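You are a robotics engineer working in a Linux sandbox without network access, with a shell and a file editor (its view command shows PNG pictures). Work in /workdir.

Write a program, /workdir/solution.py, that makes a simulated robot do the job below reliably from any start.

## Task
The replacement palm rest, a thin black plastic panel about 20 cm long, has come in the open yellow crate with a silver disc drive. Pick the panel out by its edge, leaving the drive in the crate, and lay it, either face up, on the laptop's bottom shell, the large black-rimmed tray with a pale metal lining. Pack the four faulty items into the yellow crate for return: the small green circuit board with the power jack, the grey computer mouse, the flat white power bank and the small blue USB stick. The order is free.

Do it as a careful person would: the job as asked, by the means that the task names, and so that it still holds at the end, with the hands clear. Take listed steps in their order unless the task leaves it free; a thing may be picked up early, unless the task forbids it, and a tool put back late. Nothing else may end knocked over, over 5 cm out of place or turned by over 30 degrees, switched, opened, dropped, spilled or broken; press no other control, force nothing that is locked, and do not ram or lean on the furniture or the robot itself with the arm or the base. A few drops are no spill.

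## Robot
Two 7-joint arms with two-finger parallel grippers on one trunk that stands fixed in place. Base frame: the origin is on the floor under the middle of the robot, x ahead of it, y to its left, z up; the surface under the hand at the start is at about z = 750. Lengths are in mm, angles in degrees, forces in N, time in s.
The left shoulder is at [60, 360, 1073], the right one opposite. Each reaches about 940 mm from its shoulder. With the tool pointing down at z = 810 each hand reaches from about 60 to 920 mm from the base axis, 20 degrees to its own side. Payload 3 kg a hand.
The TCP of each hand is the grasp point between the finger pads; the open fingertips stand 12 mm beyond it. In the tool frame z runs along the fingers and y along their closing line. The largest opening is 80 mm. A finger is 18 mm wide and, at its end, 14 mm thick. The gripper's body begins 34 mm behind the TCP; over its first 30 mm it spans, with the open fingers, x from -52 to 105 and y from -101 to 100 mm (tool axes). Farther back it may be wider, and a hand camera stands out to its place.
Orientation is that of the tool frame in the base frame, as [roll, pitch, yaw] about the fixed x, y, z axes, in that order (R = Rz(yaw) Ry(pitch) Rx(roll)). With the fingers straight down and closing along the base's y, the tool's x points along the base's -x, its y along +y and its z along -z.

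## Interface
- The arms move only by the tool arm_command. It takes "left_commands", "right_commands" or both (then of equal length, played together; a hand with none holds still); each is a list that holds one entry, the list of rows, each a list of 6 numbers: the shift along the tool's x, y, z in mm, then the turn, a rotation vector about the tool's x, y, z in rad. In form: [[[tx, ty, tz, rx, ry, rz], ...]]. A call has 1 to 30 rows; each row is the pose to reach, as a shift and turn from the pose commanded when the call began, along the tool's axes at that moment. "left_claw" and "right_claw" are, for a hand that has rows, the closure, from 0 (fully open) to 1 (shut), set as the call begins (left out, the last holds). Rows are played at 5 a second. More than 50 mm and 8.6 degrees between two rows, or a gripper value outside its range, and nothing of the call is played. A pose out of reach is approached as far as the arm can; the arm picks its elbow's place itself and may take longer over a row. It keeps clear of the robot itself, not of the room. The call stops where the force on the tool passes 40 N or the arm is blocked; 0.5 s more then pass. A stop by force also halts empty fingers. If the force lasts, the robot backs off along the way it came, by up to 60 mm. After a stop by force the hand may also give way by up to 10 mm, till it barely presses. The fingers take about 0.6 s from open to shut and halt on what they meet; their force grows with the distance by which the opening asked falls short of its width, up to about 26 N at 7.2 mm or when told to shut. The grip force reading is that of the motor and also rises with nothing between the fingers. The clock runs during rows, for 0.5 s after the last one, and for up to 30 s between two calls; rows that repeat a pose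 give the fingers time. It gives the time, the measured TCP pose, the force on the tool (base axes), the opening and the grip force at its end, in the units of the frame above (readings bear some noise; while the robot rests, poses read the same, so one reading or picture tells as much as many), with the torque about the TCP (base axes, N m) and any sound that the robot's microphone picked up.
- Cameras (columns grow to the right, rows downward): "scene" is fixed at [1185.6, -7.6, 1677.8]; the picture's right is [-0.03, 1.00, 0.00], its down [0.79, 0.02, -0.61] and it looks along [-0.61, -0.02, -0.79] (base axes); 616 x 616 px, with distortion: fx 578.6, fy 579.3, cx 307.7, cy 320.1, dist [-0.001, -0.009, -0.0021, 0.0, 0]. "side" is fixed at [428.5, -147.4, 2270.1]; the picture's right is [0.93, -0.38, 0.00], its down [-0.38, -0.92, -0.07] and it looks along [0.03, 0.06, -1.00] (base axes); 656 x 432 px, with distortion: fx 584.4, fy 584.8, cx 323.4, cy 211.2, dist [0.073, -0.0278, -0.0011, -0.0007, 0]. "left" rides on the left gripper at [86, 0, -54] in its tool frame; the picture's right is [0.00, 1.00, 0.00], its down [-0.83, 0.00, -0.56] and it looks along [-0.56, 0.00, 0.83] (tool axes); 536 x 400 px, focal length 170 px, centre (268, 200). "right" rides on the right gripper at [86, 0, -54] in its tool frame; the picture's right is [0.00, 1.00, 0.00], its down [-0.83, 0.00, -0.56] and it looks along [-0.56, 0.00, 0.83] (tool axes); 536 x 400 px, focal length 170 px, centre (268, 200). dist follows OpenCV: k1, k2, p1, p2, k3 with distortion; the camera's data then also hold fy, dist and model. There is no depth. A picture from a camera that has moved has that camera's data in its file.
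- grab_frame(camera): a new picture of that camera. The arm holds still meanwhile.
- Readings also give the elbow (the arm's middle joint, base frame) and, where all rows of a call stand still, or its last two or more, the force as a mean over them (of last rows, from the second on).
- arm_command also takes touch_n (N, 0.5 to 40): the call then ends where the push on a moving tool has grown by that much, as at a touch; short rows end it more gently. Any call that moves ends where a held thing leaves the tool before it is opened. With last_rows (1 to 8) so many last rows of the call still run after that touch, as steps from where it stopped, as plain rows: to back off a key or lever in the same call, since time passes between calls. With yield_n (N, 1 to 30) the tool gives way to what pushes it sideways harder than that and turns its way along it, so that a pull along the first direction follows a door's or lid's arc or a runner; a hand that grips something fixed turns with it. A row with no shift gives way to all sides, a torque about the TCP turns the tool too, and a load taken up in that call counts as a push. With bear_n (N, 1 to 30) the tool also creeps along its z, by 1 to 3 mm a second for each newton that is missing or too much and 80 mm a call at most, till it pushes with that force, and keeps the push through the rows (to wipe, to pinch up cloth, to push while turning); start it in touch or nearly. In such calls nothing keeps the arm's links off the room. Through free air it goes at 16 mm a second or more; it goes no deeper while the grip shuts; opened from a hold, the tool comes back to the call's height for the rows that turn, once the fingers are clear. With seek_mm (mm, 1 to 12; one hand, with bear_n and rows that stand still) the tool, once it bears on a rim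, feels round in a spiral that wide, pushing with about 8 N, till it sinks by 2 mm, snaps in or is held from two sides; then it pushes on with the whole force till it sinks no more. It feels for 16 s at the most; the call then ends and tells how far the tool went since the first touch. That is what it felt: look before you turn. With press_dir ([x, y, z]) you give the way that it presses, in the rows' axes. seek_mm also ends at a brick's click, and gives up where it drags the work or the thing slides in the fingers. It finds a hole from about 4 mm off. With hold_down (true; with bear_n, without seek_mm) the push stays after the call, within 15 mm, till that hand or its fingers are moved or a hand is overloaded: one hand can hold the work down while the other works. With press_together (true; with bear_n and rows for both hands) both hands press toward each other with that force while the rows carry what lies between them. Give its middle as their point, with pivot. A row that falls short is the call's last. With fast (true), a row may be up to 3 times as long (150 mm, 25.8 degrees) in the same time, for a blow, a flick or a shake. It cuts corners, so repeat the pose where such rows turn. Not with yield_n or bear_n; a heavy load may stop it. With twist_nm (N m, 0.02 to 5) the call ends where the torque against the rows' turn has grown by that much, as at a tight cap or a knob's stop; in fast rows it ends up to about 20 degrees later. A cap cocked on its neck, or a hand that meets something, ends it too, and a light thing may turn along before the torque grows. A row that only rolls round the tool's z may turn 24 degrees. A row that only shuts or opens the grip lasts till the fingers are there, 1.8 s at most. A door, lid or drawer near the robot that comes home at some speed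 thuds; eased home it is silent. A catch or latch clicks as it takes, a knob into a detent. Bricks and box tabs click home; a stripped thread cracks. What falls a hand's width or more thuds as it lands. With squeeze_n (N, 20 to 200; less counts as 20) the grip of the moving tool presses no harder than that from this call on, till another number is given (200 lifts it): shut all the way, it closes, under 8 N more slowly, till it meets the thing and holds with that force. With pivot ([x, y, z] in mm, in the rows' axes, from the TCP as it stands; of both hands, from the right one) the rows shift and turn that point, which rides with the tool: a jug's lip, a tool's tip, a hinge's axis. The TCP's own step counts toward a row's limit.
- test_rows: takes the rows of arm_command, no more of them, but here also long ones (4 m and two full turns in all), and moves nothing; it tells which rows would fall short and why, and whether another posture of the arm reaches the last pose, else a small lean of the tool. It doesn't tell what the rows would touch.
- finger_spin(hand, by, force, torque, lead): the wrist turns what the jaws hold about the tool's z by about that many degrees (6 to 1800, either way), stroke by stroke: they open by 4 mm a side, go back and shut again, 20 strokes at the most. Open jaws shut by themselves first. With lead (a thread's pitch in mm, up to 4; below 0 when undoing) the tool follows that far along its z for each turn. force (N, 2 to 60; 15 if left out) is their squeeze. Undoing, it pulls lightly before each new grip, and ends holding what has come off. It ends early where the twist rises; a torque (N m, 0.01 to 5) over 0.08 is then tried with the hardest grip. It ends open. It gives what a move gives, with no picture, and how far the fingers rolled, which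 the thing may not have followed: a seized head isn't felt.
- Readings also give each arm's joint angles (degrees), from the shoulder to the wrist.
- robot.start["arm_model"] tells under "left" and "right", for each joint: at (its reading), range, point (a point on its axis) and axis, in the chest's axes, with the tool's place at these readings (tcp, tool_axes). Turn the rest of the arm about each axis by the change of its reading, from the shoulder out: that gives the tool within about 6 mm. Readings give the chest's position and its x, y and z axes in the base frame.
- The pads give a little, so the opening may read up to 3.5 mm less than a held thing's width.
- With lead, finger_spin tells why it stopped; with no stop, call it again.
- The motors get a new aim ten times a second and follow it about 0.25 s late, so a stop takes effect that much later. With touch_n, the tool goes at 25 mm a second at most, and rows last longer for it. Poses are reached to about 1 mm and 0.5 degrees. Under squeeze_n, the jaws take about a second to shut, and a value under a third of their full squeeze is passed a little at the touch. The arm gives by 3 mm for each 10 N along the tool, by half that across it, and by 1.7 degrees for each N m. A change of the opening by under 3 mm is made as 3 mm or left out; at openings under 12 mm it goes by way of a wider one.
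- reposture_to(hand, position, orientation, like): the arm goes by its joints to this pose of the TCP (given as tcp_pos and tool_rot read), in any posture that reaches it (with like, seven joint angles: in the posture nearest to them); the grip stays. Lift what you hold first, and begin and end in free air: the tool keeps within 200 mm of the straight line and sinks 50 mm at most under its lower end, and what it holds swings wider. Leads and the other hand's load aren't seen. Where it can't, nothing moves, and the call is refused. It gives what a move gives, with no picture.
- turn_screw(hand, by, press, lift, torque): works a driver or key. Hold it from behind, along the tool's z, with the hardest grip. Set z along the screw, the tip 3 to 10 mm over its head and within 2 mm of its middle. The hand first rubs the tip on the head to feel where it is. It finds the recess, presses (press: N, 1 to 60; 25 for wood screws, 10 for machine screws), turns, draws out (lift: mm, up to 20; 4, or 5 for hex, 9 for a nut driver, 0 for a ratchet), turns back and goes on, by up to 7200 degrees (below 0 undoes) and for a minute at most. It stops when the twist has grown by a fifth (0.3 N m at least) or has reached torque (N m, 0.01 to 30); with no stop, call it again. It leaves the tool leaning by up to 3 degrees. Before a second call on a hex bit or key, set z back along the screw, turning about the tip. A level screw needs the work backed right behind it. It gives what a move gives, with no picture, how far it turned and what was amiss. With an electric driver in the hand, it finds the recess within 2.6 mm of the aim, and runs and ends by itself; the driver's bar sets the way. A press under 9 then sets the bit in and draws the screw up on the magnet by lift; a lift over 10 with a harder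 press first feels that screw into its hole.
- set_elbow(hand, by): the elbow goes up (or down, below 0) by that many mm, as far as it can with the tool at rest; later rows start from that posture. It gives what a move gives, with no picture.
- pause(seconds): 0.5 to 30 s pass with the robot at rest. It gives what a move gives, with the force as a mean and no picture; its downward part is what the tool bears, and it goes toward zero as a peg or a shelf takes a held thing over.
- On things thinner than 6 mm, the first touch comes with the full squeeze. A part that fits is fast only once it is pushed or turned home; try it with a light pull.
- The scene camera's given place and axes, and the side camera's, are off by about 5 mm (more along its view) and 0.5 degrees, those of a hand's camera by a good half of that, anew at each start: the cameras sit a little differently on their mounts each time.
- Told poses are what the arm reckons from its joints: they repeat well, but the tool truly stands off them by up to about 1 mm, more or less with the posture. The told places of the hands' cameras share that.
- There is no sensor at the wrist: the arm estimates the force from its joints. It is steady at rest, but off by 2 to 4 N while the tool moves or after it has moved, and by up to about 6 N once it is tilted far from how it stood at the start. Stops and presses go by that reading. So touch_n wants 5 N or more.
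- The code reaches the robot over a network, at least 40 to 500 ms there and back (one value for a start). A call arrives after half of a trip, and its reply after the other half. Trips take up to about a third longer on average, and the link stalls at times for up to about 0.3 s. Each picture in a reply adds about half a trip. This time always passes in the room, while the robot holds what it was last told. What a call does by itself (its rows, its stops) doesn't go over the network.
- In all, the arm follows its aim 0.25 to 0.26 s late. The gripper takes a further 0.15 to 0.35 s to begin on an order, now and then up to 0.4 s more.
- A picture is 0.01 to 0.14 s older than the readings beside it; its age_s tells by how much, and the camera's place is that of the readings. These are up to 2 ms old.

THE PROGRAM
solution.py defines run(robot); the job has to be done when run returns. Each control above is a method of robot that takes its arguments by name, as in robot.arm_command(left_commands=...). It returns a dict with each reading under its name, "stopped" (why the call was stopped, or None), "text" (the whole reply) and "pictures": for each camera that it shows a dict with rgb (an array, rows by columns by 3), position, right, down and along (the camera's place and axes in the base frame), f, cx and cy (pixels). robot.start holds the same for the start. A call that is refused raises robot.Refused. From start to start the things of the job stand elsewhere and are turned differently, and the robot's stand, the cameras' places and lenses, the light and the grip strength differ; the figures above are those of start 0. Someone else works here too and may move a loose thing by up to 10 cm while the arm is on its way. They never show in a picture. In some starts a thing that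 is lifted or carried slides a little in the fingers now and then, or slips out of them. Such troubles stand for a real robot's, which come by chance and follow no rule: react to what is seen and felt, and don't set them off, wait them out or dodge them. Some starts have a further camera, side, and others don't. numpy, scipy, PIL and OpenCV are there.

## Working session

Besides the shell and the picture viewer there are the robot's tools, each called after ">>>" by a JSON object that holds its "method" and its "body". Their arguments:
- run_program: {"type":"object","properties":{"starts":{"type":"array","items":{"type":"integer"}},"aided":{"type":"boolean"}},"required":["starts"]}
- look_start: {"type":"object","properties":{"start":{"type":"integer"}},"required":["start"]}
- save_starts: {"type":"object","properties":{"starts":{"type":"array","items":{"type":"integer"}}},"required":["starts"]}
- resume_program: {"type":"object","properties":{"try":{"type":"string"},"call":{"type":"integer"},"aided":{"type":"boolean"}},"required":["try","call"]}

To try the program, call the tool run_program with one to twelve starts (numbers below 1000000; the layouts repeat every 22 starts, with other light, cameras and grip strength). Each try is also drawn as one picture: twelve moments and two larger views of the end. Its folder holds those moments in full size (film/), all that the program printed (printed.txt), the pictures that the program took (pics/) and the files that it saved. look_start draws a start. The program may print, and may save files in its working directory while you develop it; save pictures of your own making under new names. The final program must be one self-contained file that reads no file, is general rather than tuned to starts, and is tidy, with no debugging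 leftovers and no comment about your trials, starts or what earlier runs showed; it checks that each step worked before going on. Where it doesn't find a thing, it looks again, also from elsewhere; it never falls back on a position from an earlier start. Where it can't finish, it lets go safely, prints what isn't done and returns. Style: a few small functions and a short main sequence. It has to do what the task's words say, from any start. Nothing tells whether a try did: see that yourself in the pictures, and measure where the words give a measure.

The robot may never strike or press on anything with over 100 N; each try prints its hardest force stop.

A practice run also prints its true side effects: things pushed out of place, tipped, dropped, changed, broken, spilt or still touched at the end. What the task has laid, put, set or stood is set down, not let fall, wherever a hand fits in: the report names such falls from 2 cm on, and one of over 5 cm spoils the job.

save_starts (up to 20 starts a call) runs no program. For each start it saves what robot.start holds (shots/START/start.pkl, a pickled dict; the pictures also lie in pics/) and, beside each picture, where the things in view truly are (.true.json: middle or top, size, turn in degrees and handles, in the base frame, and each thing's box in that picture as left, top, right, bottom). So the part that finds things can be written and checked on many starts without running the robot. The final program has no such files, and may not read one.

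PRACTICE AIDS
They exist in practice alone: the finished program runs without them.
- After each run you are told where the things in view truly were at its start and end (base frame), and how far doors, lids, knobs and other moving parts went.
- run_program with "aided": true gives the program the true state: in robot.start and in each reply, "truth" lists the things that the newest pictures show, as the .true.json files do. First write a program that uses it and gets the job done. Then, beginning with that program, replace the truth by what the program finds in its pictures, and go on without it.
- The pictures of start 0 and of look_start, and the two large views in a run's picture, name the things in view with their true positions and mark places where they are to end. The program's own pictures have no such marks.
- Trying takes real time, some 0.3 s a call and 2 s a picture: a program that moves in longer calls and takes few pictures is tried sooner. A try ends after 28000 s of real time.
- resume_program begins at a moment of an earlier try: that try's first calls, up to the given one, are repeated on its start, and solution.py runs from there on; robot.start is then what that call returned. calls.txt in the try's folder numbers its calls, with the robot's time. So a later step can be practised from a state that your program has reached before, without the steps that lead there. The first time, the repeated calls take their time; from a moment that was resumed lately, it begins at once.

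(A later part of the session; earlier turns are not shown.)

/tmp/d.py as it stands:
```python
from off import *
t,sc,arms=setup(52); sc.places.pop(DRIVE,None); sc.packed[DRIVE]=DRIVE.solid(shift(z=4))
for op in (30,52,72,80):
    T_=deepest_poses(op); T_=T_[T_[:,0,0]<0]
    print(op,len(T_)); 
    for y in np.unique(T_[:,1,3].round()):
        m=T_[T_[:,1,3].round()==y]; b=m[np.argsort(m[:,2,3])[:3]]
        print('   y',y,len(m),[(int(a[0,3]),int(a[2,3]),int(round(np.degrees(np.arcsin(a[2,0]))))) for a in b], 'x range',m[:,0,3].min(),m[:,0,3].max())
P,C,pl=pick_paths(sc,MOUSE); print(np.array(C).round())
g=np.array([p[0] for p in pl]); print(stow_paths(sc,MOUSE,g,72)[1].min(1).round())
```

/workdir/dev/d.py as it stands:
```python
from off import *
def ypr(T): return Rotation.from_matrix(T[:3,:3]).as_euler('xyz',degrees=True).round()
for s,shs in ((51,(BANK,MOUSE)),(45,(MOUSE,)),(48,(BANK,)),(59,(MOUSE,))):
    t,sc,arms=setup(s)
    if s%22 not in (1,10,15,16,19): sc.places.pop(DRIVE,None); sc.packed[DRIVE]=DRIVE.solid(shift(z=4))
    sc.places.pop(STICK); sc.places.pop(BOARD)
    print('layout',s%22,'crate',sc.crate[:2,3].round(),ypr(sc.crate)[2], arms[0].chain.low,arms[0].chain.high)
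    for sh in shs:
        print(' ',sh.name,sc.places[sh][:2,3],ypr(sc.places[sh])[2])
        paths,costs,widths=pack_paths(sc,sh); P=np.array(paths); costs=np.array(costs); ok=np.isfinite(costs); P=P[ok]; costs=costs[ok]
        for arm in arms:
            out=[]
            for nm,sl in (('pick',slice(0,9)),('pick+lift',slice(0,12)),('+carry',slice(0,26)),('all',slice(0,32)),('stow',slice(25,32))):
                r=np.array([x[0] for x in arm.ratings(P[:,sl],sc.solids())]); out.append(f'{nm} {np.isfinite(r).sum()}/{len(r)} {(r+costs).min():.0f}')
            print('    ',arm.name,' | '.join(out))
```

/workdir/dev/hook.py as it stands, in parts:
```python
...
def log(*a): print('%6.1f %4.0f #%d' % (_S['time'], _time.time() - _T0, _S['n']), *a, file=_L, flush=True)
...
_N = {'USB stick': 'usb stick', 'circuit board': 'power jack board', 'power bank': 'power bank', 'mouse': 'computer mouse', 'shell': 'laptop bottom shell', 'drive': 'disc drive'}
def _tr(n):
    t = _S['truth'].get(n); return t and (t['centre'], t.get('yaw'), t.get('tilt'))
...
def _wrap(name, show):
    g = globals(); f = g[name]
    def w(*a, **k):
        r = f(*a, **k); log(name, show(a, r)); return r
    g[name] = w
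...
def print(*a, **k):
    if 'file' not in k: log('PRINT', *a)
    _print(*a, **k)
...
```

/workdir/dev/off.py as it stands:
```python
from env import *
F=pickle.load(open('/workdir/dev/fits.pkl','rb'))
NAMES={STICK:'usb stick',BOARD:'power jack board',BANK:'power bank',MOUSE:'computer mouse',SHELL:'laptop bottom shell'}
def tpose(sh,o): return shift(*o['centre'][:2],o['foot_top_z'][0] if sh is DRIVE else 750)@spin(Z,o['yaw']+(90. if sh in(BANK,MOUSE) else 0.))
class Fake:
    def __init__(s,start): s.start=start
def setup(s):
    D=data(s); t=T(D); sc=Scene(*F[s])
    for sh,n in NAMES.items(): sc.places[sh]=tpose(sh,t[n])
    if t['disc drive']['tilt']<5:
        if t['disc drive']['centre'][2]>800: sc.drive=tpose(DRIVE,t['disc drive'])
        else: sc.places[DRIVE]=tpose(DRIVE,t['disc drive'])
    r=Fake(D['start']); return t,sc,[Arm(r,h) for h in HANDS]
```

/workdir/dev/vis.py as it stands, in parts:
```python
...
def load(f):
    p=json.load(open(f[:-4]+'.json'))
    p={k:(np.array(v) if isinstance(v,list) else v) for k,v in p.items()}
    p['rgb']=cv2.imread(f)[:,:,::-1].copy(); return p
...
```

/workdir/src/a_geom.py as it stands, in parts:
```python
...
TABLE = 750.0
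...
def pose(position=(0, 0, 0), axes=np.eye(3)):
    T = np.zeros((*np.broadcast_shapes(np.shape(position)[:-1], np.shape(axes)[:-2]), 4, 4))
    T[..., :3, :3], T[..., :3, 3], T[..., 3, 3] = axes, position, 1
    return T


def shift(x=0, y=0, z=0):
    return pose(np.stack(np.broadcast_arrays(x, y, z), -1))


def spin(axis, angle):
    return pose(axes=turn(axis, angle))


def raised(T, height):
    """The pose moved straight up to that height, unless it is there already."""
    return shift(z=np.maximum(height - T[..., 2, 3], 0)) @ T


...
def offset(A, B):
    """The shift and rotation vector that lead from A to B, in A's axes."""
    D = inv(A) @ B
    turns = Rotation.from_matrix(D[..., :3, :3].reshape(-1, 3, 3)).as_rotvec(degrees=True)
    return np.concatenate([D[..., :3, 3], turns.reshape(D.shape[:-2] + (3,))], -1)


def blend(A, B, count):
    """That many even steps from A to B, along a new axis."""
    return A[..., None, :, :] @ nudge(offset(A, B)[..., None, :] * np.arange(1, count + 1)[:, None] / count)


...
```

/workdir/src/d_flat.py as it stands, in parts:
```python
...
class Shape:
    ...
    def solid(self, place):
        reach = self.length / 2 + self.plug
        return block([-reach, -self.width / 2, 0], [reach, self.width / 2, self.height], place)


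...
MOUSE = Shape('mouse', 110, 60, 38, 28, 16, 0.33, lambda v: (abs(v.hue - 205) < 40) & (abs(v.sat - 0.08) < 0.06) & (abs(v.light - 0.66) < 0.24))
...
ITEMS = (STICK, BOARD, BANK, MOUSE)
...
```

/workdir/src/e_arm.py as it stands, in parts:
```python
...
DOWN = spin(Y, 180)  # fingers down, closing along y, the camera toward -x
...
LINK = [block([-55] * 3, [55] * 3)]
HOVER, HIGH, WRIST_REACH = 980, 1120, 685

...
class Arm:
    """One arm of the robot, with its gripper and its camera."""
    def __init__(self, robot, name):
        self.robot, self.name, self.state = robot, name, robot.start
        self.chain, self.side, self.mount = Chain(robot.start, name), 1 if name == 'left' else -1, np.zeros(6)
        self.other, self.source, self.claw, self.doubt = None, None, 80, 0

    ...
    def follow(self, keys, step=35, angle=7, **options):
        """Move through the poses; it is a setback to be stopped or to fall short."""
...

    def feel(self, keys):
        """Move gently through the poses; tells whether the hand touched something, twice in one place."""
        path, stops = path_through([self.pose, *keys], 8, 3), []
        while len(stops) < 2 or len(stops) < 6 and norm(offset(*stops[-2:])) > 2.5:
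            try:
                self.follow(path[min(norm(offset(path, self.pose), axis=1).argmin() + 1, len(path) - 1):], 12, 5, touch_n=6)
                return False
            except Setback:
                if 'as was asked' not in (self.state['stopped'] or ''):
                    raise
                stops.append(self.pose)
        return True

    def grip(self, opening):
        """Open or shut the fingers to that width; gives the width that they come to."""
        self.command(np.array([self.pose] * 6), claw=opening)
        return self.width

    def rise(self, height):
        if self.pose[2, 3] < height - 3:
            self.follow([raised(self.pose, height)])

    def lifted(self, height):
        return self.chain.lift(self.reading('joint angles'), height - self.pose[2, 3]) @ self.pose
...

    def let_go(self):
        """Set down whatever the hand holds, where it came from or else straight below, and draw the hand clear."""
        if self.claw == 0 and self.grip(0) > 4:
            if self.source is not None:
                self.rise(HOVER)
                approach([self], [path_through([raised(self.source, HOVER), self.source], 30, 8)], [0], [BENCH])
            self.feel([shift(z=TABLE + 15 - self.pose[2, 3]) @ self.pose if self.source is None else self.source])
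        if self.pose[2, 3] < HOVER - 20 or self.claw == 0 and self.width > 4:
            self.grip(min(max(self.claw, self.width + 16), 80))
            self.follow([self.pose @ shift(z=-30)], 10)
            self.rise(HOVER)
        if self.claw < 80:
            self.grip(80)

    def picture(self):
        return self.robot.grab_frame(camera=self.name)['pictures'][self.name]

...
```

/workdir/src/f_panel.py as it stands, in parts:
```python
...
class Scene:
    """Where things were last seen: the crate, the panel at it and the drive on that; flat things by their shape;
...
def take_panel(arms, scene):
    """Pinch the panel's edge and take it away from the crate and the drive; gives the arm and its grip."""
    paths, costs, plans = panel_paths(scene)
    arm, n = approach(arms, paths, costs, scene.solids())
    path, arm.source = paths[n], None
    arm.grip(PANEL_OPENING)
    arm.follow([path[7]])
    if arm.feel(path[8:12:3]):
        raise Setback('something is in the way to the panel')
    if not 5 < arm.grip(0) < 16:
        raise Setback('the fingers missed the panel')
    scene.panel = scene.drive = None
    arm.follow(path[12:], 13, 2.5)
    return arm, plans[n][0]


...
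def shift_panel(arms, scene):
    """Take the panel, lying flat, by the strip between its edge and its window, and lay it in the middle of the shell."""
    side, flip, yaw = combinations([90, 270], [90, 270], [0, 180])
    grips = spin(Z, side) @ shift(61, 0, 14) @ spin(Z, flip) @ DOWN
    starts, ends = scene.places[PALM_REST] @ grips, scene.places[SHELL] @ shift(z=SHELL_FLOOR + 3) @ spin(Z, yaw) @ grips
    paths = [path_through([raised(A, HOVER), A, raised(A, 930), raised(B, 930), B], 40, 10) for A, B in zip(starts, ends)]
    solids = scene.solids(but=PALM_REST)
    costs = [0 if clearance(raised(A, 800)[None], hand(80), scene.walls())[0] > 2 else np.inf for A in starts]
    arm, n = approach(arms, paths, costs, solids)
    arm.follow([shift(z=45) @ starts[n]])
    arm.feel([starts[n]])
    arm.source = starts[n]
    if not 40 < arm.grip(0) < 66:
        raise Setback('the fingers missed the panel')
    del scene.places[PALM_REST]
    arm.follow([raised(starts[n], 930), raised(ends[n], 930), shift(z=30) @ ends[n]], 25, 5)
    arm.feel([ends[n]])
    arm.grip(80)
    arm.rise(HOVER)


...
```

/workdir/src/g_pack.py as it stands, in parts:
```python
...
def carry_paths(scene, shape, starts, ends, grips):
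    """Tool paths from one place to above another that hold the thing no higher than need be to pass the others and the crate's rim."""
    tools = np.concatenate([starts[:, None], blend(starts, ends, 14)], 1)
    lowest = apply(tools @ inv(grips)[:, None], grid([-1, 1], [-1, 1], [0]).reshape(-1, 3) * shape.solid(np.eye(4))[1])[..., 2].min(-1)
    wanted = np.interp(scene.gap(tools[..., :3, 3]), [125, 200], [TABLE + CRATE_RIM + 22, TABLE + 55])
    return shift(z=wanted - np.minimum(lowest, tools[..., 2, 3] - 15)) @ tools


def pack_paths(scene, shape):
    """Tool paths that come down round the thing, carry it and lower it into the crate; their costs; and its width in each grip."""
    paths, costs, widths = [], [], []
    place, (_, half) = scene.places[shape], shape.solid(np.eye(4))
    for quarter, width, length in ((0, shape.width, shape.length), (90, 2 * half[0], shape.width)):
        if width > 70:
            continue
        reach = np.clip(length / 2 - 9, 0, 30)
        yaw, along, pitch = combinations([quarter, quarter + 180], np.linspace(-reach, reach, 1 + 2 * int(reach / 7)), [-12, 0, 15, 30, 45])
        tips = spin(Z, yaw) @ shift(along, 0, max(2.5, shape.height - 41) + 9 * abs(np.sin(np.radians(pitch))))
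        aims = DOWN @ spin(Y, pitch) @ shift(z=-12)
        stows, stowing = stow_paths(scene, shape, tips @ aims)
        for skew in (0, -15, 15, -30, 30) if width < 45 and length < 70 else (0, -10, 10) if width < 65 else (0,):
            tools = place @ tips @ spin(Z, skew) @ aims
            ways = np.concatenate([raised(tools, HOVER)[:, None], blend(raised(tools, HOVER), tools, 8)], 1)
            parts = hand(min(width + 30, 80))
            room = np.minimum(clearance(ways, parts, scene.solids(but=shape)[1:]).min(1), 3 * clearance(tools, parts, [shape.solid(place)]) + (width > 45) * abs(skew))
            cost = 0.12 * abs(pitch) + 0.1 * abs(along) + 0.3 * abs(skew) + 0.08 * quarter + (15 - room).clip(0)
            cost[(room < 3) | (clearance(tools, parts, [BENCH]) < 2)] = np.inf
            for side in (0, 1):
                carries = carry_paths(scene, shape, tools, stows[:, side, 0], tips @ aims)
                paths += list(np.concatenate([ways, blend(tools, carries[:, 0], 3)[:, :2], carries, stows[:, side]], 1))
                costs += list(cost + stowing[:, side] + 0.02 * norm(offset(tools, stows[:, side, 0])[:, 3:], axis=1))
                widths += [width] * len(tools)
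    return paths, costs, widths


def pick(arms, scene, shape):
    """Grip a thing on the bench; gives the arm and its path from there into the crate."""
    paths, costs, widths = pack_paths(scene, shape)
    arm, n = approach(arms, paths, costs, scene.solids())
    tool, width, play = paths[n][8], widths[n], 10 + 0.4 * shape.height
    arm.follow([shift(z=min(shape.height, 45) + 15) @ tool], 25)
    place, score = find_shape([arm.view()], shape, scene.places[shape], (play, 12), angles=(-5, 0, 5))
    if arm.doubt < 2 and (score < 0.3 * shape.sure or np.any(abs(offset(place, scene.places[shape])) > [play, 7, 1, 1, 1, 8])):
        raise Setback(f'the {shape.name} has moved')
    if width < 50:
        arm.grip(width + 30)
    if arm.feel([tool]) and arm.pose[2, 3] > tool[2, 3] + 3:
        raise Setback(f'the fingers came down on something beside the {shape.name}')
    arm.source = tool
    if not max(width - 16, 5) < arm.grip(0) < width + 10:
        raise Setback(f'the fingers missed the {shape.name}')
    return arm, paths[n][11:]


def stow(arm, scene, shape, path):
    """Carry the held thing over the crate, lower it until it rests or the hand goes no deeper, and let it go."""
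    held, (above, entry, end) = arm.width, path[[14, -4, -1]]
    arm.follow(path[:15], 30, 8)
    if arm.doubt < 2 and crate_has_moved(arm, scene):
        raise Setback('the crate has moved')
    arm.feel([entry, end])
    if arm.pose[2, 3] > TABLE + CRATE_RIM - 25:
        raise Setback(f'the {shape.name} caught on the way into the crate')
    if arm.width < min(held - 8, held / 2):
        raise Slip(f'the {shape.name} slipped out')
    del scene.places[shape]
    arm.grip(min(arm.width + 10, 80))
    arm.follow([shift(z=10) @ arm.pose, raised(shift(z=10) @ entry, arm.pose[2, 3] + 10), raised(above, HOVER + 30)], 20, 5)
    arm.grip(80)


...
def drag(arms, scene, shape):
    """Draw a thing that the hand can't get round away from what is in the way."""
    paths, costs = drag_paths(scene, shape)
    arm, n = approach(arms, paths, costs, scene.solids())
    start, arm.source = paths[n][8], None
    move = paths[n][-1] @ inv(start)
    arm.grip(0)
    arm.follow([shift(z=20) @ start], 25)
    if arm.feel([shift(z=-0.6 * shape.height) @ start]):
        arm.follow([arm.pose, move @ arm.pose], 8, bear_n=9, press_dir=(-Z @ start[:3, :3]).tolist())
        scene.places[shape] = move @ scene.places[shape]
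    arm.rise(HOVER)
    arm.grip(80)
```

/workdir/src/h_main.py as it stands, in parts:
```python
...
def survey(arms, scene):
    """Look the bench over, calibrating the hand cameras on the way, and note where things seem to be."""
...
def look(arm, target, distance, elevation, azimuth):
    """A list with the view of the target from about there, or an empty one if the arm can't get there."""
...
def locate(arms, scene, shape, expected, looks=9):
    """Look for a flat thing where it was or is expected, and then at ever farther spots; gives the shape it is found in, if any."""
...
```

```bash
cd /workdir; python - <<'E'
def sub(f,a,b):
    s=open(f).read(); assert s.count(a)==1,(f,a,s.count(a)); open(f,'w').write(s.replace(a,b))
sub('src/g_pack.py','''    """Tool paths from one place to above another that hold the thing no higher than need be to pass the others and the crate's rim."""
    tools = np.concatenate([starts[:, None], blend(starts, ends, 14)], 1)
''','''    """Tool paths from one place to above another, bowed away from the robot and the bench's edge, that hold the thing
    no higher than need be to pass the others and the crate's rim."""
    bow = (460 - (starts + ends)[:, 0, 3] / 2).clip(0, 0.35 * norm((ends - starts)[:, :2, 3], axis=1))
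    tools = shift(np.outer(bow, np.sin(np.linspace(0, np.pi, 15)))) @ np.concatenate([starts[:, None], blend(starts, ends, 14)], 1)
''')
E
cd dev; python d.py
```

```text
layout 7 crate [ 298. -130.] -2.0 [-164.  -99. -164.    6. -164.  -33. -209.] [164.  99. 164. 174. 164. 179. 119.]
  power bank [296. 521.] -72.0
     left pick 20/94 50 | pick+lift 20/94 51 | +carry 7/94 58 | all 7/94 58 | stow 94/94 19
     right pick 0/94 inf | pick+lift 0/94 inf | +carry 0/94 inf | all 0/94 inf | stow 8/94 43
  mouse [ 337. -522.] -59.0
     left pick 0/312 inf | pick+lift 0/312 inf | +carry 0/312 inf | all 0/312 inf | stow 312/312 13
     right pick 146/312 25 | pick+lift 146/312 26 | +carry 97/312 27 | all 64/312 27 | stow 46/312 24
layout 1 crate [ 399. -101.] -70.0 [-164.  -99. -164.    6. -164.  -33. -209.] [164.  99. 164. 174. 164. 179. 119.]
  mouse [ 328. -458.] -1.0
     left pick 0/312 inf | pick+lift 0/312 inf | +carry 0/312 inf | all 0/312 inf | stow 288/312 11
     right pick 74/312 29 | pick+lift 74/312 29 | +carry 53/312 32 | all 35/312 34 | stow 246/312 17
layout 4 crate [442. -77.] -163.0 [-164.  -99. -164.    6. -164.  -33. -209.] [164.  99. 164. 174. 164. 179. 119.]
  power bank [305. 483.] -103.0
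     left pick 30/94 39 | pick+lift 30/94 39 | +carry 12/94 41 | all 12/94 42 | stow 94/94 16
     right pick 10/94 69 | pick+lift 10/94 69 | +carry 4/94 72 | all 2/94 79 | stow 53/94 20
layout 15 crate [ 437. -190.] 179.0 [-164.  -99. -164.    6. -164.  -33. -209.] [164.  99. 164. 174. 164. 179. 119.]
  mouse [ 442. -394.] 35.0
     left pick 0/42 inf | pick+lift 0/42 inf | +carry 0/42 inf | all 0/42 inf | stow 42/42 16
     right pick 8/42 72 | pick+lift 6/42 80 | +carry 3/42 83 | all 3/42 83 | stow 30/42 22
```

```bash
cd /workdir; cat > dev/expA.py <<'E'

def _run(robot):
    arms, scene = [Arm(robot, 'left'), Arm(robot, 'right')], Scene()
    arms[0].other, arms[1].other = arms[::-1]
    survey(arms, scene)
    def tidy():
        for arm in arms:
            with contextlib.suppress(Setback): arm.let_go()
    if _tr('computer mouse')[0][1] < -400:
        for shape in ITEMS:
            for k in range(2):
                arms[0].doubt = arms[1].doubt = 12 * k
                try:
                    lie = locate(arms, scene, shape, scene.crate); before = scene.places[lie][:2, 3]
                    drag(arms, scene, lie); log('DRAGGED', shape.name, before, '->', scene.places[lie][:2, 3], _tr(_N[shape.name]))
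                except Setback as e: log('SETBACK', e); tidy()
    else:
        for h, pitch, roll in ((55, 0, 0), (145, 0, 0), (145, 0, 0), (55, 15, 0), (145, 15, 0), (100, 0, 40), (100, 0, -50), (145, 30, 0), (70, 0, 60)):
            try:
                lie = locate(arms, scene, MOUSE, scene.crate, 1)
                if not lie:
                    log('NOT FOUND'); c = _tr('computer mouse')[0]
                    for az, el in ((0, 76), (-30, 60), (30, 85)): look(arms[int(c[1] < 0)], [*c[:2], 750], 300, el, az)
                    break
                arm, path = pick(arms, scene, lie); log('LIE', lie.width, arm.width)
                T = raised(arm.pose, 950); up = shift(520 - T[0, 3], -390 * (1 if T[1, 3] < 0 else -1) - T[1, 3]) @ T @ spin(Y, pitch) @ spin(X, roll)
                low = shift(z=arm.pose[2, 3] + h - 950) @ up
                arm.follow([T, up, low]); before = _tr('computer mouse')
                arm.grip(80); arm.grip(80); log('DROPPED', h, pitch, roll, before, _tr('computer mouse'))
                scene.places[lie] = shift(*_tr('computer mouse')[0][:2], 750); arm.rise(HOVER)
            except Setback as e: log('SETBACK', e); tidy()
E
./mk src/*.py dev/hook.py dev/expA.py; python - <<'E'
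import json,glob
for s in range(22):
    f=glob.glob(f'/workdir/shots/{s}/pics/*scene*.true.json')
    if f:
        t=json.load(open(f[0])); t=t if isinstance(t,list) else t.get('things',t)
        print(s,[(x['name'][:6],x['centre'][:2]) for x in t if x['name'] in('computer mouse','parts bin','power bank','usb stick','power jack board')])
E
```

```text
0 [('power ', [554.0, 332.0]), ('parts ', [524.0, -16.0]), ('power ', [392.0, 188.0]), ('comput', [456.0, -447.0]), ('usb st', [561.0, 195.0])]
1 [('power ', [332.0, 395.0]), ('parts ', [400.0, -101.0]), ('power ', [350.0, 308.0]), ('comput', [328.0, -458.0]), ('usb st', [434.0, 271.0])]
2 [('power ', [434.0, 476.0]), ('parts ', [394.0, -112.0]), ('power ', [326.0, 148.0]), ('comput', [465.0, -319.0]), ('usb st', [514.0, 115.0])]
3 [('power ', [485.0, 436.0]), ('parts ', [518.0, -41.0]), ('power ', [637.0, 182.0]), ('comput', [478.0, -305.0]), ('usb st', [602.0, 253.0])]
4 [('power ', [305.0, 483.0]), ('parts ', [440.0, -77.0]), ('power ', [407.0, 142.0]), ('comput', [375.0, -288.0]), ('usb st', [352.0, 243.0])]
5 [('power ', [375.0, 356.0]), ('parts ', [406.0, -104.0]), ('power ', [295.0, 130.0]), ('comput', [489.0, -402.0]), ('usb st', [380.0, 269.0])]
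6 [('power ', [541.0, 528.0]), ('parts ', [454.0, 16.0]), ('power ', [387.0, 185.0]), ('comput', [405.0, -365.0]), ('usb st', [529.0, 174.0])]
7 [('power ', [296.0, 521.0]), ('parts ', [298.0, -131.0]), ('power ', [411.0, 189.0]), ('comput', [337.0, -522.0]), ('usb st', [366.0, 271.0])]
8 [('power ', [468.0, 434.0]), ('parts ', [400.0, -120.0]), ('power ', [387.0, 208.0]), ('comput', [457.0, -330.0]), ('usb st', [320.0, 95.0])]
9 [('power ', [441.0, 454.0]), ('parts ', [445.0, -106.0]), ('power ', [398.0, 216.0]), ('comput', [436.0, -336.0]), ('usb st', [486.0, 163.0])]
10 [('power ', [478.0, 343.0]), ('parts ', [548.0, 52.0]), ('power ', [403.0, 183.0]), ('comput', [469.0, -404.0]), ('usb st', [503.0, 220.0])]
11 [('power ', [395.0, 302.0]), ('parts ', [326.0, -76.0]), ('power ', [256.0, 160.0]), ('comput', [285.0, -367.0]), ('usb st', [340.0, 164.0])]
12 [('power ', [428.0, 360.0]), ('parts ', [425.0, -75.0]), ('power ', [550.0, 156.0]), ('comput', [489.0, -406.0]), ('usb st', [501.0, 229.0])]
13 [('power ', [442.0, 369.0]), ('parts ', [380.0, -6.0]), ('power ', [305.0, 261.0]), ('comput', [413.0, -518.0]), ('usb st', [484.0, 212.0])]
14 [('power ', [448.0, 549.0]), ('parts ', [446.0, -38.0]), ('power ', [536.0, 293.0]), ('comput', [380.0, -364.0]), ('usb st', [461.0, 204.0])]
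15 [('power ', [334.0, 444.0]), ('parts ', [435.0, -191.0]), ('power ', [356.0, 270.0]), ('comput', [442.0, -394.0]), ('usb st', [478.0, 86.0])]
16 [('power ', [360.0, 326.0]), ('parts ', [490.0, 7.0]), ('power ', [339.0, 133.0]), ('comput', [543.0, -450.0]), ('usb st', [464.0, 383.0])]
17 [('power ', [421.0, 464.0]), ('parts ', [381.0, -57.0]), ('power ', [416.0, 149.0]), ('comput', [357.0, -383.0]), ('usb st', [323.0, 130.0])]
18 [('power ', [541.0, 380.0]), ('parts ', [475.0, -33.0]), ('power ', [360.0, 170.0]), ('comput', [472.0, -254.0]), ('usb st', [459.0, 185.0])]
19 [('power ', [552.0, 419.0]), ('parts ', [597.0, -26.0]), ('power ', [471.0, 266.0]), ('comput', [580.0, -432.0]), ('usb st', [608.0, 219.0])]
20 [('power ', [407.0, 338.0]), ('parts ', [405.0, -120.0]), ('power ', [439.0, 217.0]), ('comput', [506.0, -390.0]), ('usb st', [517.0, 44.0])]
21 [('power ', [397.0, 459.0]), ('parts ', [412.0, -129.0]), ('power ', [376.0, 294.0]), ('comput', [374.0, -367.0]), ('usb st', [505.0, 129.0])]
```

>>> {"method": "run_program", "body": {"starts": [22,6], "aided": true}}

```text
start 22: the program ran to its end; ended at 309 s after 125 calls; force stops 2, the hardest at 40 N; side effects: none; picture: runs/021_start22/film.png
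truly, at the start (base frame, mm): palm rest middle [460.0, -50.0, 881.0], turned 180.0 degrees; laptop bottom shell middle [831.0, -17.0, 775.0], turned 90.0 degrees; power bank middle [554.0, 332.0, 758.0], turned -73.0 degrees; parts bin middle [524.0, -16.0, 812.0], turned -130.0 degrees; power jack board middle [392.0, 188.0, 757.0], turned 86.0 degrees; computer mouse middle [456.0, -447.0, 769.0], turned -24.0 degrees; usb stick middle [561.0, 195.0, 754.0], turned 17.0 degrees; disc drive eject button middle [477.0, -123.0, 890.0], slid to -0.0 (shut 0.0, open 2.0); disc drive tray middle [452.0, -69.0, 889.0], slid to 0.0 (shut 0.0, open 95.0); disc drive middle [456.0, -58.0, 890.0], turned -173.0 degrees; tweezers leg middle [652.0, 253.0, 754.0], turned to -0.0 degrees (shut 0.0, open 6.0); tweezers middle [658.0, 256.0, 754.0], turned 90.0 degrees; soldering iron cord middle [832.0, -277.0, 777.0]; soldering iron plug middle [715.0, -470.0, 807.0], turned 90.0 degrees; steel parts dish middle [730.0, 300.0, 759.0], turned 86.0 degrees; small plastic cup middle [700.0, 480.0, 772.0], turned 90.0 degrees
truly, at the end (base frame, mm): palm rest middle [460.0, -50.0, 881.0], turned 180.0 degrees; laptop bottom shell middle [831.0, -17.0, 775.0], turned 90.0 degrees; power bank middle [505.0, 407.0, 758.0], turned -65.0 degrees; parts bin middle [524.0, -16.0, 812.0], turned -130.0 degrees; power jack board middle [383.0, 283.0, 757.0], turned 88.0 degrees; computer mouse middle [495.0, -409.0, 769.0], turned -27.0 degrees; usb stick middle [561.0, 259.0, 754.0], turned 19.0 degrees; soldering iron plug middle [715.0, -470.0, 807.0], turned 90.0 degrees; disc drive eject button middle [477.0, -123.0, 890.0], slid to -0.0 (shut 0.0, open 2.0); bench socket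 switch middle [715.0, -548.0, 789.0], turned to -14.0 degrees (shut -14.0, open 14.0); disc drive tray middle [452.0, -69.0, 889.0], slid to 0.0 (shut 0.0, open 95.0); disc drive middle [456.0, -58.0, 890.0], turned -173.0 degrees; soldering iron cord middle [832.0, -277.0, 777.0]
truly, parts that move: disc drive eject button slides from 0 (shut) to 2 (open) mm: -0 at the start, -0 to -0 on the way, -0 at the end; disc drive tray slides from 0 (shut) to 95 (open) mm: 0 at the start, 0 to 0 on the way, 0 at the end; tweezers leg turns from 0 (shut) to 6 (open) degrees: -0 at the start, -0 to -0 on the way, -0 at the end; bit case lid turns from 0 (shut) to 180 (open) degrees: 180 at the start, 180 to 180 on the way, 180 at the end; multimeter dial turns from 0 (shut) to 120 (open) degrees: 0 at the start, 0 to 0 on the way, 0 at the end; bench socket switch turns from -14 (shut) to 14 (open) degrees: -14 at the start, -14 to -14 on the way, -14 at the end
sim 308 s, real 308 s

start 6: the program ran to its end; ended at 86 s after 45 calls; force stops 0; side effects: mouse is still touched; picture: runs/021_start6/film.png
truly, at the start (base frame, mm): palm rest middle [410.0, 0.0, 881.0], turned 180.0 degrees; laptop bottom shell middle [781.0, 33.0, 775.0], turned 90.0 degrees; power bank middle [541.0, 528.0, 758.0], turned -171.0 degrees; parts bin middle [454.0, 16.0, 812.0], turned -99.0 degrees; power jack board middle [387.0, 185.0, 757.0], turned 10.0 degrees; computer mouse middle [405.0, -365.0, 769.0], turned 15.0 degrees; usb stick middle [529.0, 174.0, 754.0], turned 112.0 degrees; disc drive eject button middle [427.0, -73.0, 890.0], slid to -0.0 (shut 0.0, open 2.0); disc drive tray middle [402.0, -19.0, 889.0], slid to 0.0 (shut 0.0, open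 95.0); disc drive middle [406.0, -8.0, 890.0], turned -173.0 degrees; tweezers leg middle [602.0, 303.0, 754.0], turned to -0.0 degrees (shut 0.0, open 6.0); tweezers middle [608.0, 306.0, 754.0], turned 90.0 degrees; soldering iron cord middle [782.0, -227.0, 777.0]; steel parts dish middle [680.0, 350.0, 759.0], turned 86.0 degrees; soldering iron plug middle [665.0, -420.0, 807.0], turned 90.0 degrees; small plastic cup middle [650.0, 530.0, 772.0], turned 90.0 degrees
truly, at the end (base frame, mm): palm rest middle [410.0, 0.0, 881.0], turned 180.0 degrees; laptop bottom shell middle [781.0, 33.0, 775.0], turned 90.0 degrees; power bank middle [541.0, 528.0, 758.0], turned -171.0 degrees; parts bin middle [454.0, 16.0, 812.0], turned -99.0 degrees; power jack board middle [387.0, 185.0, 757.0], turned 10.0 degrees; computer mouse middle [405.0, 593.0, 979.0], turned 118.0 degrees; usb stick middle [529.0, 174.0, 754.0], turned 112.0 degrees; small plastic cup middle [650.0, 530.0, 772.0], turned 90.0 degrees; foam swab middle [668.0, 584.0, 753.0], turned 1.0 degrees; multimeter dial middle [719.0, 650.0, 783.0], turned to 0.0 degrees (shut 0.0, open 120.0); multimeter middle [712.0, 650.0, 770.0], turned 90.0 degrees; alcohol bottle middle [650.0, 820.0, 813.0], turned 90.0 degrees; tweezers leg middle [602.0, 303.0, 754.0], turned to -0.0 degrees (shut 0.0, open 6.0); tweezers middle [608.0, 306.0, 754.0], turned 90.0 degrees; steel parts dish middle [680.0, 350.0, 759.0], turned 86.0 degrees
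truly, parts that move: disc drive eject button slides from 0 (shut) to 2 (open) mm: -0 at the start, -0 to -0 on the way, -0 at the end; disc drive tray slides from 0 (shut) to 95 (open) mm: 0 at the start, 0 to 0 on the way, 0 at the end; tweezers leg turns from 0 (shut) to 6 (open) degrees: -0 at the start, -0 to -0 on the way, -0 at the end; bench socket switch turns from -14 (shut) to 14 (open) degrees: -14 at the start, -14 to -14 on the way, -14 at the end; multimeter dial turns from 0 (shut) to 120 (open) degrees: 0 at the start, 0 to 0 on the way, 0 at the end
solution.py:1305: RuntimeWarning: invalid value encountered in arcsin
  _wrap('pick', lambda a, r: (r[0].name, inv(r[1])[:3, 3], np.degrees(np.arcsin(r[1][2, 0])).round()))
sim 86 s, real 104 s
```

```bash
cd /workdir; dev/lg 021_start22 | awk '$1>38' | grep -v -e best_ways | cut -c1-150 | sed 's/q \[[^]]*\]//' | grep -B9 -e DRAGGED -e SETBACK | grep -v -e 'w 79' -e 'w 80' | head -90; dev/lg 021_start6 | tail -12
```

```text
 51.7 61 #23 find_shape ('USB stick', ([555.3, 192.8, 750. , 16. ]), 0.79, ([561, 195, 754], 17, 0), 'pic', 7)
 51.7 61 #23 find_shape ('USB stick', ([564.4, 196.5, 750. , 23. ]), 0.64, ([561, 195, 754], 17, 0), 'pic', 7)
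 62.1 70 #25 arm l 6 [550.1 191.9 979.9] [180. 15. 16.] w 0.0 F [0.7, 2.7, -0.1]  
 64.7 73 #26 arm l 8 [549.8 191. 793.3] [-180. 15. 16.] w 0.0 F [0.3, 0.7, 0]  
 66.8 76 #27 arm l 4 [550.2 190.7 773.4] [-180. 15. 16.] w 0.0 F [0.2, 0.5, 0.1]  row 4 (left hand) TOUCH
 68.2 78 #28 arm l 1 [550.2 190.7 773.4] [-180. 15. 16.] w 0.0 F [0.2, -0.4, 0.3]  row 1 (left hand) TOUCH
 70.4 81 #29 truth moved usb stick [561, 195, 754] -> [561, 217, 754] 17.0 0
 70.4 81 #29 arm l 8 [549.9 222. 773.6] [180. 15. 16.] w 0.0 F [0.4, 0.3, 0.7]  row 7 (left hand): the force on the tool pass
 70.4 81 #29 SETBACK the left arm was stopped: row 7 (left hand): the force on the tool passed its limit at 40 N (the readings are from after the stop
--
 95.4 107 #39 arm l 6 [554. 213. 980.] [ 180. -30. -133.] w 0.0 F [-0.2, 0.6, 0]  
 98.0 110 #40 arm l 8 [553.8 212.3 794.4] [ 180. -30. -133.] w 0.0 F [-0.5, -0.3, -0.1]  
 100.1 113 #41 arm l 4 [553.9 212.5 774.2] [ 180. -30. -133.] w 0.0 F [-0.2, 0.5, 2.1]  row 4 (left hand) TOUCH
 101.4 115 #42 arm l 1 [553.9 212.4 774.1] [ 180. -30. -133.] w 0.0 F [-1.1, 1.2, 3.2]  row 1 (left hand) TOUCH
 104.0 119 #43 truth moved usb stick [561, 216, 754] -> [561, 258, 754] 19.0 0
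 104.0 119 #43 arm l 8 [554.5 261.4 774.2] [-180. -30. -133.] w 0.0 F [-0.1, -4.3, 8.4]  
 106.2 121 #44 arm l 6 [554.7 261.4 977.6] [-180. -30. -133.] w 0.0 F [0.3, -0.5, -2.1]  
 108.9 123 #45 DRAGGED USB stick [555. 213.7] -> [555. 263.7] ([561, 259, 754], 19, 0)
--
 128.1 143 #52 arm r 6 [397.6 186.6 979.9] [-180. 0. -155.] w 0.0 F [-0.4, 0.7, 0.3]  
 130.7 146 #53 arm r 8 [391.7 189. 797.1] [ 180. -0. -154.] w 0.0 F [0.3, -0.1, 1.1]  
 132.8 147 #54 arm r 4 [391.8 187.8 776. ] [ 180. -0. -154.] w 0.0 F [1.5, 0.7, 0.9]  row 4 (right hand) TOUCH
 134.2 149 #55 arm r 1 [391.9 187.9 776. ] [ 180. 0. -154.] w 0.0 F [0.5, 1.2, 0]  row 1 (right hand) TOUCH
 136.7 153 #56 truth moved power jack board [392, 189, 757] -> [394, 237, 757] 87.0 0
 136.7 153 #56 arm r 8 [392.2 238.2 775.4] [ 180. 0. -154.] w 0.0 F [0.9, -3.6, 10.1]  
 138.8 155 #57 arm r 6 [392.1 239.4 975.7] [ 180. 0. -154.] w 0.0 F [0.9, 0, -0.2]  
 141.6 157 #58 DRAGGED circuit board [391.8 188. ] -> [391.8 238. ] ([393, 237, 757], 87, 0)
--
 170.2 184 #67 arm r 6 [394.9 236.6 980.8] [-180. 0. -3.] w 0.0 F [-0.7, 0.1, -0.5]  
 172.8 186 #68 arm r 8 [393.7 236.7 797.4] [180. -0. -3.] w 0.0 F [-0.3, -1.9, -0.1]  
 175.1 188 #69 arm r 4 [393.8 237.5 776.1] [-180. -0. -3.] w 0.0 F [0.1, -0.1, 1.1]  row 4 (right hand) TOUCH
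 176.5 190 #70 arm r 1 [393.6 237.4 776. ] [-180. -0. -3.] w 0.0 F [-0.2, -0.9, 1.8]  row 1 (right hand) TOUCH
 179.0 193 #71 truth moved power jack board [394, 237, 757] -> [384, 283, 757] 88.0 0
 179.0 193 #71 arm r 8 [381.8 285.6 775.4] [-180. 0. -3.] w 0.0 F [1.4, -3.9, 9.4]  
 181.2 195 #72 arm r 6 [380.1 286.1 975.2] [180. 0. -3.] w 0.0 F [0.3, 0.2, 0.3]  
 184.1 198 #73 DRAGGED circuit board [393.9 237. ] -> [381. 285.3] ([383, 283, 757], 88, 0)
--
 206.4 219 #80 arm l 6 [550.7 327.7 979.9] [180. 15. 47.] w 0.0 F [-0.8, 0.5, 0.6]  
 208.9 222 #81 truth moved power bank [554, 332, 758] -> [525, 323, 758] -73.0 0
 208.9 222 #81 arm l 8 [550.4 329.2 799.9] [-180. 15. 47.] w 0.0 F [0.4, 0.8, 0.6]  
 211.1 224 #82 arm l 4 [551.1 327.1 780.3] [-180. 15. 47.] w 0.0 F [0.4, 0.9, 1.3]  row 4 (left hand) TOUCH
 212.4 225 #83 arm l 1 [550.9 327.1 780.4] [-180. 15. 47.] w 0.0 F [0.3, 0.6, 1.3]  row 1 (left hand) TOUCH
 214.9 229 #84 truth moved power bank [525, 323, 758] -> [528, 365, 758] -65.0 0
 214.9 229 #84 arm l 8 [551.7 376.4 780.6] [180. 15. 47.] w 0.0 F [1.9, -0.8, 2.2]  
 217.0 232 #85 arm l 6 [551.2 378.2 976. ] [-180. 15. 47.] w 0.0 F [0, -0.1, -0.8]  
 220.0 234 #86 DRAGGED power bank [554.6 331.8] -> [554.6 381.8] ([528, 365, 758], -65, 0)
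--
 234.7 248 #93 arm l 6 [527.4 363.9 980.5] [ 180. -30. -125.] w 0.0 F [1.6, 1, -0.6]  
 237.2 251 #94 arm l 8 [527.4 363.2 800.7] [ 180. -30. -125.] w 0.0 F [-0.7, 1, -0.2]  
 239.3 252 #95 arm l 4 [527.4 364.1 781.5] [ 180. -30. -125.] w 0.0 F [-0.3, 1.7, 0.4]  row 4 (left hand) TOUCH
 240.7 253 #96 arm l 1 [527.2 363.8 781.5] [-180. -30. -126.] w 0.0 F [0.1, 1.6, 0.5]  row 1 (left hand) TOUCH
 243.2 255 #97 truth moved power bank [528, 365, 758] -> [505, 407, 758] -65.0 1
 243.2 255 #97 arm l 8 [503.1 407.4 781.5] [-180. -30. -126.] w 0.0 F [-0.5, -1, 3.3]  
 245.3 257 #98 arm l 6 [502.2 406.2 975.9] [-180. -30. -125.] w 0.0 F [1.1, 0.7, -0.1]  
 248.1 260 #99 DRAGGED power bank [528. 365.1] -> [503. 408.4] ([505, 407, 758], -65, 0)
--
 256.2 266 #103 find_shape ('mouse', ([ 455.1, -449.6, 750. , 67. ]), 0.78, ([456, -447, 769], -24, 0), 'pic', 14)
 256.2 266 #103 find_shape ('mouse', ([ 447.4, -449. , 750. , 71. ]), 0.4, ([456, -447, 769], -24, 0), 'pic', 14)
 265.0 273 #105 arm r 6 [ 451.6 -445.3 979.5] [-180. 15. -53.] w 0.0 F [0.3, 0.1, -0.9]  
 267.4 274 #106 arm r 7 [ 451.5 -445.4 821.6] [180. 15. -53.] w 0.0 F [0.8, 0.5, 1.1]  
 269.5 276 #107 arm r 6 [ 452.6 -445. 801.4] [180. 15. -53.] w 0.0 F [-0.4, 1.1, 0.5]  row 4 (right hand) TOUCH
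 270.8 277 #108 arm r 3 [ 452.5 -444.9 801.4] [180. 15. -53.] w 0.0 F [-0.7, 1, 0.7]  row 1 (right hand) TOUCH
 272.4 278 #109 truth moved computer mouse [456, -447, 769] -> [461, -447, 769] -25.0 0
 272.4 278 #109 arm r 8 [ 458.2 -444.5 801.6] [180. 15. -53.] w 8.0 F [0, -0.2, 0.8]  row 4 (right hand): the force on th
 272.4 278 #109 SETBACK the right arm was stopped: row 4 (right hand): the force on the tool passed its limit at 40 N (the readings are from after the
--
 295.2 297 #119 arm r 6 [ 462.5 -447.4 980. ] [ 180. -30. -174.] w 0.0 F [-1.5, 0.1, -0.6]  
 297.5 299 #120 arm r 7 [ 462.3 -448.9 822.4] [-180. -30. -174.] w 0.0 F [-0.3, -0.4, 1.5]  
 299.6 300 #121 arm r 6 [ 462. -448.9 802.5] [-180. -30. -174.] w 0.0 F [-1, -0.7, 0.8]  row 4 (right hand) TOUCH
 300.9 302 #122 arm r 3 [ 462. -448.7 802.5] [-180. -30. -174.] w 0.0 F [-1.2, 0.2, 0.6]  row 1 (right hand) TOUCH
 303.5 304 #123 truth moved computer mouse [464, -445, 769] -> [495, -409, 769] -27.0 14
 303.5 304 #123 arm r 8 [ 497.4 -413.5 801.5] [-180. -30. -174.] w 0.0 F [-2.7, -4.7, 9]  
 305.6 306 #124 arm r 6 [ 495.5 -413.3 976.7] [-180. -30. -174.] w 0.0 F [-0.4, 0, -0.4]  
 308.5 308 #125 DRAGGED mouse [ 463.7 -447.5] -> [ 499. -412.1] ([495, -409, 769], -27, 14)
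 73.7 84 #36 arm r 10 [ 394.6 -365.9 990.1] [180. -20. 180.] w 80.0 F [-2.2, -0.2, 1.3] q [ 13 -19 -14 149 -4 70 3] 
 73.7 85 #37 find_shape ('mouse', ([ 200. , -571.7, 750. , -5. ]), 0, ([360, 569, 1244], 88, 1), 'pic', 9)
 73.7 85 #37 find_shape ('mouse', ([ 341.2, -209.4, 750. , 80. ]), 0, ([360, 569, 1244], 88, 1), 'pic', 9)
 73.7 85 #37 NOT FOUND
 73.7 85 #37 best_ways (25, 20, ((1.1), 0, 'left', False))
 77.2 89 #38 arm r 8 [ 394.9 -365.8 1240.6] [180. -20. 180.] w 80.0 F [-1.8, -0.6, 0.4] q [ 14 -26 -11 117 -4 109 4] 
 79.2 92 #39 arm r 7 [ 329.7 -570. 1239.4] [-180. 0. 180.] w 80.0 F [-1.1, 1.3, 0.1] q [ 6 -46 -28 129 -20 93 -16] 
 81.5 95 #40 arm l 8 [348.9 569.3 988.9] [180. -20. 180.] w 55.0 F [1.6, -0.7, -2.2] q [-38 -17 7 148 -9 66 -27] 
 81.5 96 #41 best_ways (25, 20, ((9.8), 0, 'left', False))
 83.3 98 #42 arm l 5 [300.7 602.9 990.4] [-180. -4. 150.] w 55.0 F [1.2, 0.2, -1.3] q [-38 -30 -6 161 -9 51 -67] 
 83.3 99 #43 best_ways (25, 22, ((2.6), 0, 'left', False))
 86.1 103 #44 arm l 10 [379.9 580.2 989.8] [-180. -29. -150.] w 55.0 F [1.9, -1.6, -1.2] q [-40 -3 6 133 -2 80 -3] 
```

```bash
cd /workdir; dev/lg 021_start6 | awk '$1>38 && $1<74' | cut -c1-180
```

```text
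 40.3 46 #22 arm r 8 [ 393.8 -364. 1240.4] [ 180. -20. -180.] w 80.0 F [-3, 0.9, 2] q [ 9 -26 -7 117 -2 109 2] 
 42.3 47 #23 arm r 7 [ 330. -570.3 1240.2] [-180. -0. 180.] w 80.0 F [0.7, 0.5, -0.1] q [ 3 -45 -26 128 -18 93 -18] 
 46.4 50 #24 arm l 14 [ 364.4 117.5 1110.8] [180. -0. 144.] w 80.0 F [0.4, -1, -0.5] q [ 23 -31 14 142 8 68 -4] 
 50.0 53 #25 arm l 14 [ 394.7 -337.8 978.3] [180. 0. 107.] w 80.0 F [0.3, 0.4, -1.2] q [ 50 52 26 56 -21 75 -1] 
 51.9 55 #26 arm l 7 [ 396.7 -337. 818.1] [180. 0. 107.] w 80.0 F [2.2, 0.3, -0.1] q [ 51 63 22 60 -23 60 0] 
 51.9 56 #27 find_shape ('mouse', ([ 410.3, -383.2, 750. , 110. ]), 0.33, ([405, -365, 769], 15, 0), 'pic', 8)
 54.8 58 #28 arm l 7 [ 397.4 -336.6 764.8] [180. 0. 106.] w 80.0 F [1, -0.9, 0.6] q [ 52 69 21 57 -24 57 0] 
 57.8 61 #29 arm l 6 [ 397. -338. 765.2] [-180. 0. 106.] w 55.0 F [0.6, 0.5, 0.5] q [ 52 69 21 56 -23 58 -1] 
 57.8 61 #29 INHAND computer mouse [-29.1 -0.3 -3.7] tilt 0
 57.8 61 #29 pick ('left', ([[0., 0., 0., 1.],
 57.8 61 #29 LIE 60 55.0
 60.2 65 #30 arm l 14 [ 430.5 -350.6 948.6] [-180. -0. 107.] w 55.0 F [0.2, 0.1, -1] q [ 56 69 21 29 -20 85 -7] 
 60.2 65 #30 SETBACK the left arm fell short
 62.0 67 #31 arm l 6 [ 430.4 -350.6 948.6] [-180. -0. 107.] w 55.0 F [0.3, 0.2, -0.9] q [ 56 69 21 29 -20 85 -7] 
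 63.0 68 #32 arm l 1 [ 429.9 -348.6 968.9] [-180. -0. 107.] w 55.0 F [0, -0.9, -1.2] q [ 57 68 21 26 -19 87 -7] 
 63.0 68 #32 best_ways (25, 15, ((2.2), 0, 'right', False))
 66.2 73 #33 arm l 12 [ 340.2 -179.2 1310.2] [-180. -0. 107.] w 55.0 F [0.9, 0.1, -1.9] q [ 43 16 26 63 -7 103 -7] 
 69.4 77 #34 rep l 0 [ 329. 570.2 1309.8] [ 180. 0. -180.] w 55.0 F [1.9, -0.2, -1.7] q [-38 -35 0 117 0 98 -38] like [-36. -38. -2. 129. -1. 89. -37.] 
 70.4 78 #35 arm l 2 [ 331. 569.4 1240.9] [180. 0. 180.] w 55.0 F [0.2, 0.9, -0.6] q [-37 -38 0 129 0 89 -38] 
 73.7 84 #36 arm r 10 [ 394.6 -365.9 990.1] [180. -20. 180.] w 80.0 F [-2.2, -0.2, 1.3] q [ 13 -19 -14 149 -4 70 3] 
 73.7 85 #37 find_shape ('mouse', ([ 200. , -571.7, 750. , -5. ]), 0, ([360, 569, 1244], 88, 1), 'pic', 9)
 73.7 85 #37 find_shape ('mouse', ([ 341.2, -209.4, 750. , 80. ]), 0, ([360, 569, 1244], 88, 1), 'pic', 9)
 73.7 85 #37 NOT FOUND
 73.7 85 #37 best_ways (25, 20, ((1.1), 0, 'left', False))
```

```bash
cd /workdir; python - <<'E'
def sub(f,a,b):
    s=open(f).read(); assert s.count(a)==1,(f,a,s.count(a)); open(f,'w').write(s.replace(a,b))
f='src/e_arm.py'
s=open(f).read()
a,b=s.index('    def let_go(self):'),s.index('    def picture(self):')
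s=s[:a]+'''    def let_go(self):
        """Set down whatever the hand holds, back along its way or else straight below, and draw the hand clear."""
        holding = self.claw < 80 and self.grip(self.claw) > self.claw + 4
        if holding and self.way_back is not None:
            self.follow([self.pose, *self.way_back[self.nearest(self.way_back):-1]], 25)
            self.feel(self.way_back[-1:])
        elif holding:
            self.feel([shift(z=TABLE + 15 - self.pose[2, 3]) @ self.pose])
        if holding:
            self.grip(min(self.width + 16, 80))
        if holding or self.pose[2, 3] < CLEAR:
            self.follow([self.pose @ shift(z=-15), raised(self.pose @ shift(z=-15), CLEAR)], 20)
        if self.claw < 80:
            self.grip(80)

'''+s[b:]
open(f,'w').write(s)
sub(f,'HOVER, HIGH, WRIST_REACH = 980, 1120, 685','CLEAR, HOVER, HIGH, WRIST_REACH = 920, 980, 1120, 685')
sub(f,'self.other, self.source, self.claw','self.other, self.way_back, self.claw')
sub(f,'''    def feel(self, keys):''','''    def nearest(self, path):
        return norm(offset(path, self.pose), axis=1).argmin()

    def feel(self, keys):''')
sub(f,'norm(offset(path, self.pose), axis=1).argmin() + 1, len(path) - 1):], 12','self.nearest(path) + 1, len(path) - 1):], 12')
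sub(f,'''    def rise(self, height):
        if self.pose[2, 3] < height - 3:
            self.follow([raised(self.pose, height)])

''','')
f='src/f_panel.py'
sub(f,'path, arm.source = paths[n], None','path, arm.way_back = paths[n], None')
sub(f,'arm.source = starts[n]','arm.way_back = np.array([raised(starts[n], 930), shift(z=30) @ starts[n], starts[n]])')
sub(f,'''    arm.grip(80)
    arm.rise(HOVER)''','''    arm.grip(80)
    arm.follow([raised(arm.pose, 930)])''')
f='src/g_pack.py'
sub(f,"(90, 2 * half[0], shape.width))","(90, shape.length + shape.plug, shape.width))")
sub(f,"place, (_, half) = scene.places[shape], shape.solid(np.eye(4))\n    for quarter","place = scene.places[shape]\n    for quarter")
sub(f,"reach = np.clip(length / 2 - 9, 0, 30)","reach = np.clip(length / 2 - max(9, 1.4 * shape.radius), 0, 30)")
sub(f,'''    arm.source = tool
    if not max(width - 16, 5) < arm.grip(0) < width + 10:
''','''    arm.way_back, squeeze = paths[n][:7:-1], max(width - 18, 0)
    if not squeeze + 5 < arm.grip(squeeze) < width + 10:
''')
sub(f,"raised(above, HOVER + 30)], 20, 5)","above], 20, 5)")
sub(f,"start, arm.source = paths[n][8], None","start, arm.way_back = paths[n][8], None")
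sub(f,'''        arm.follow([arm.pose, move @ arm.pose], 8, bear_n=9, press_dir=(-Z @ start[:3, :3]).tolist())
''','''        pressed = shift(z=-2.5) @ arm.pose
        arm.follow([pressed, move @ pressed], 8)
''')
sub(f,'''    arm.rise(HOVER)
    arm.grip(80)
''','''    arm.let_go()
''')
sub('dev/hook.py',"_wrap('pick', lambda a, r: (r[0].name, inv(r[1])[:3, 3], np.degrees(np.arcsin(r[1][2, 0])).round()))","_wrap('pick', lambda a, r: (r[0].name, a[2].width, offset(a[1].places[a[2]] @ DOWN, r[0].pose)))")
sub('dev/expA.py',"pick(arms, scene, lie)","pick(arms[1:], scene, lie)")
sub('dev/expA.py',"arm.rise(HOVER)","arm.let_go()")
sub('dev/expA.py',"shift(520 - T[0, 3], -390 * (1 if T[1, 3] < 0 else -1) - T[1, 3])","shift(470 - T[0, 3], -390 - T[1, 3])")
sub('dev/expA.py',"_tr('computer mouse')[0][1] < -400","False")
E
grep -n 'rise(\|source' src/*.py; ./mk src/*.py dev/hook.py dev/expA.py
```

```text
(no output)
```

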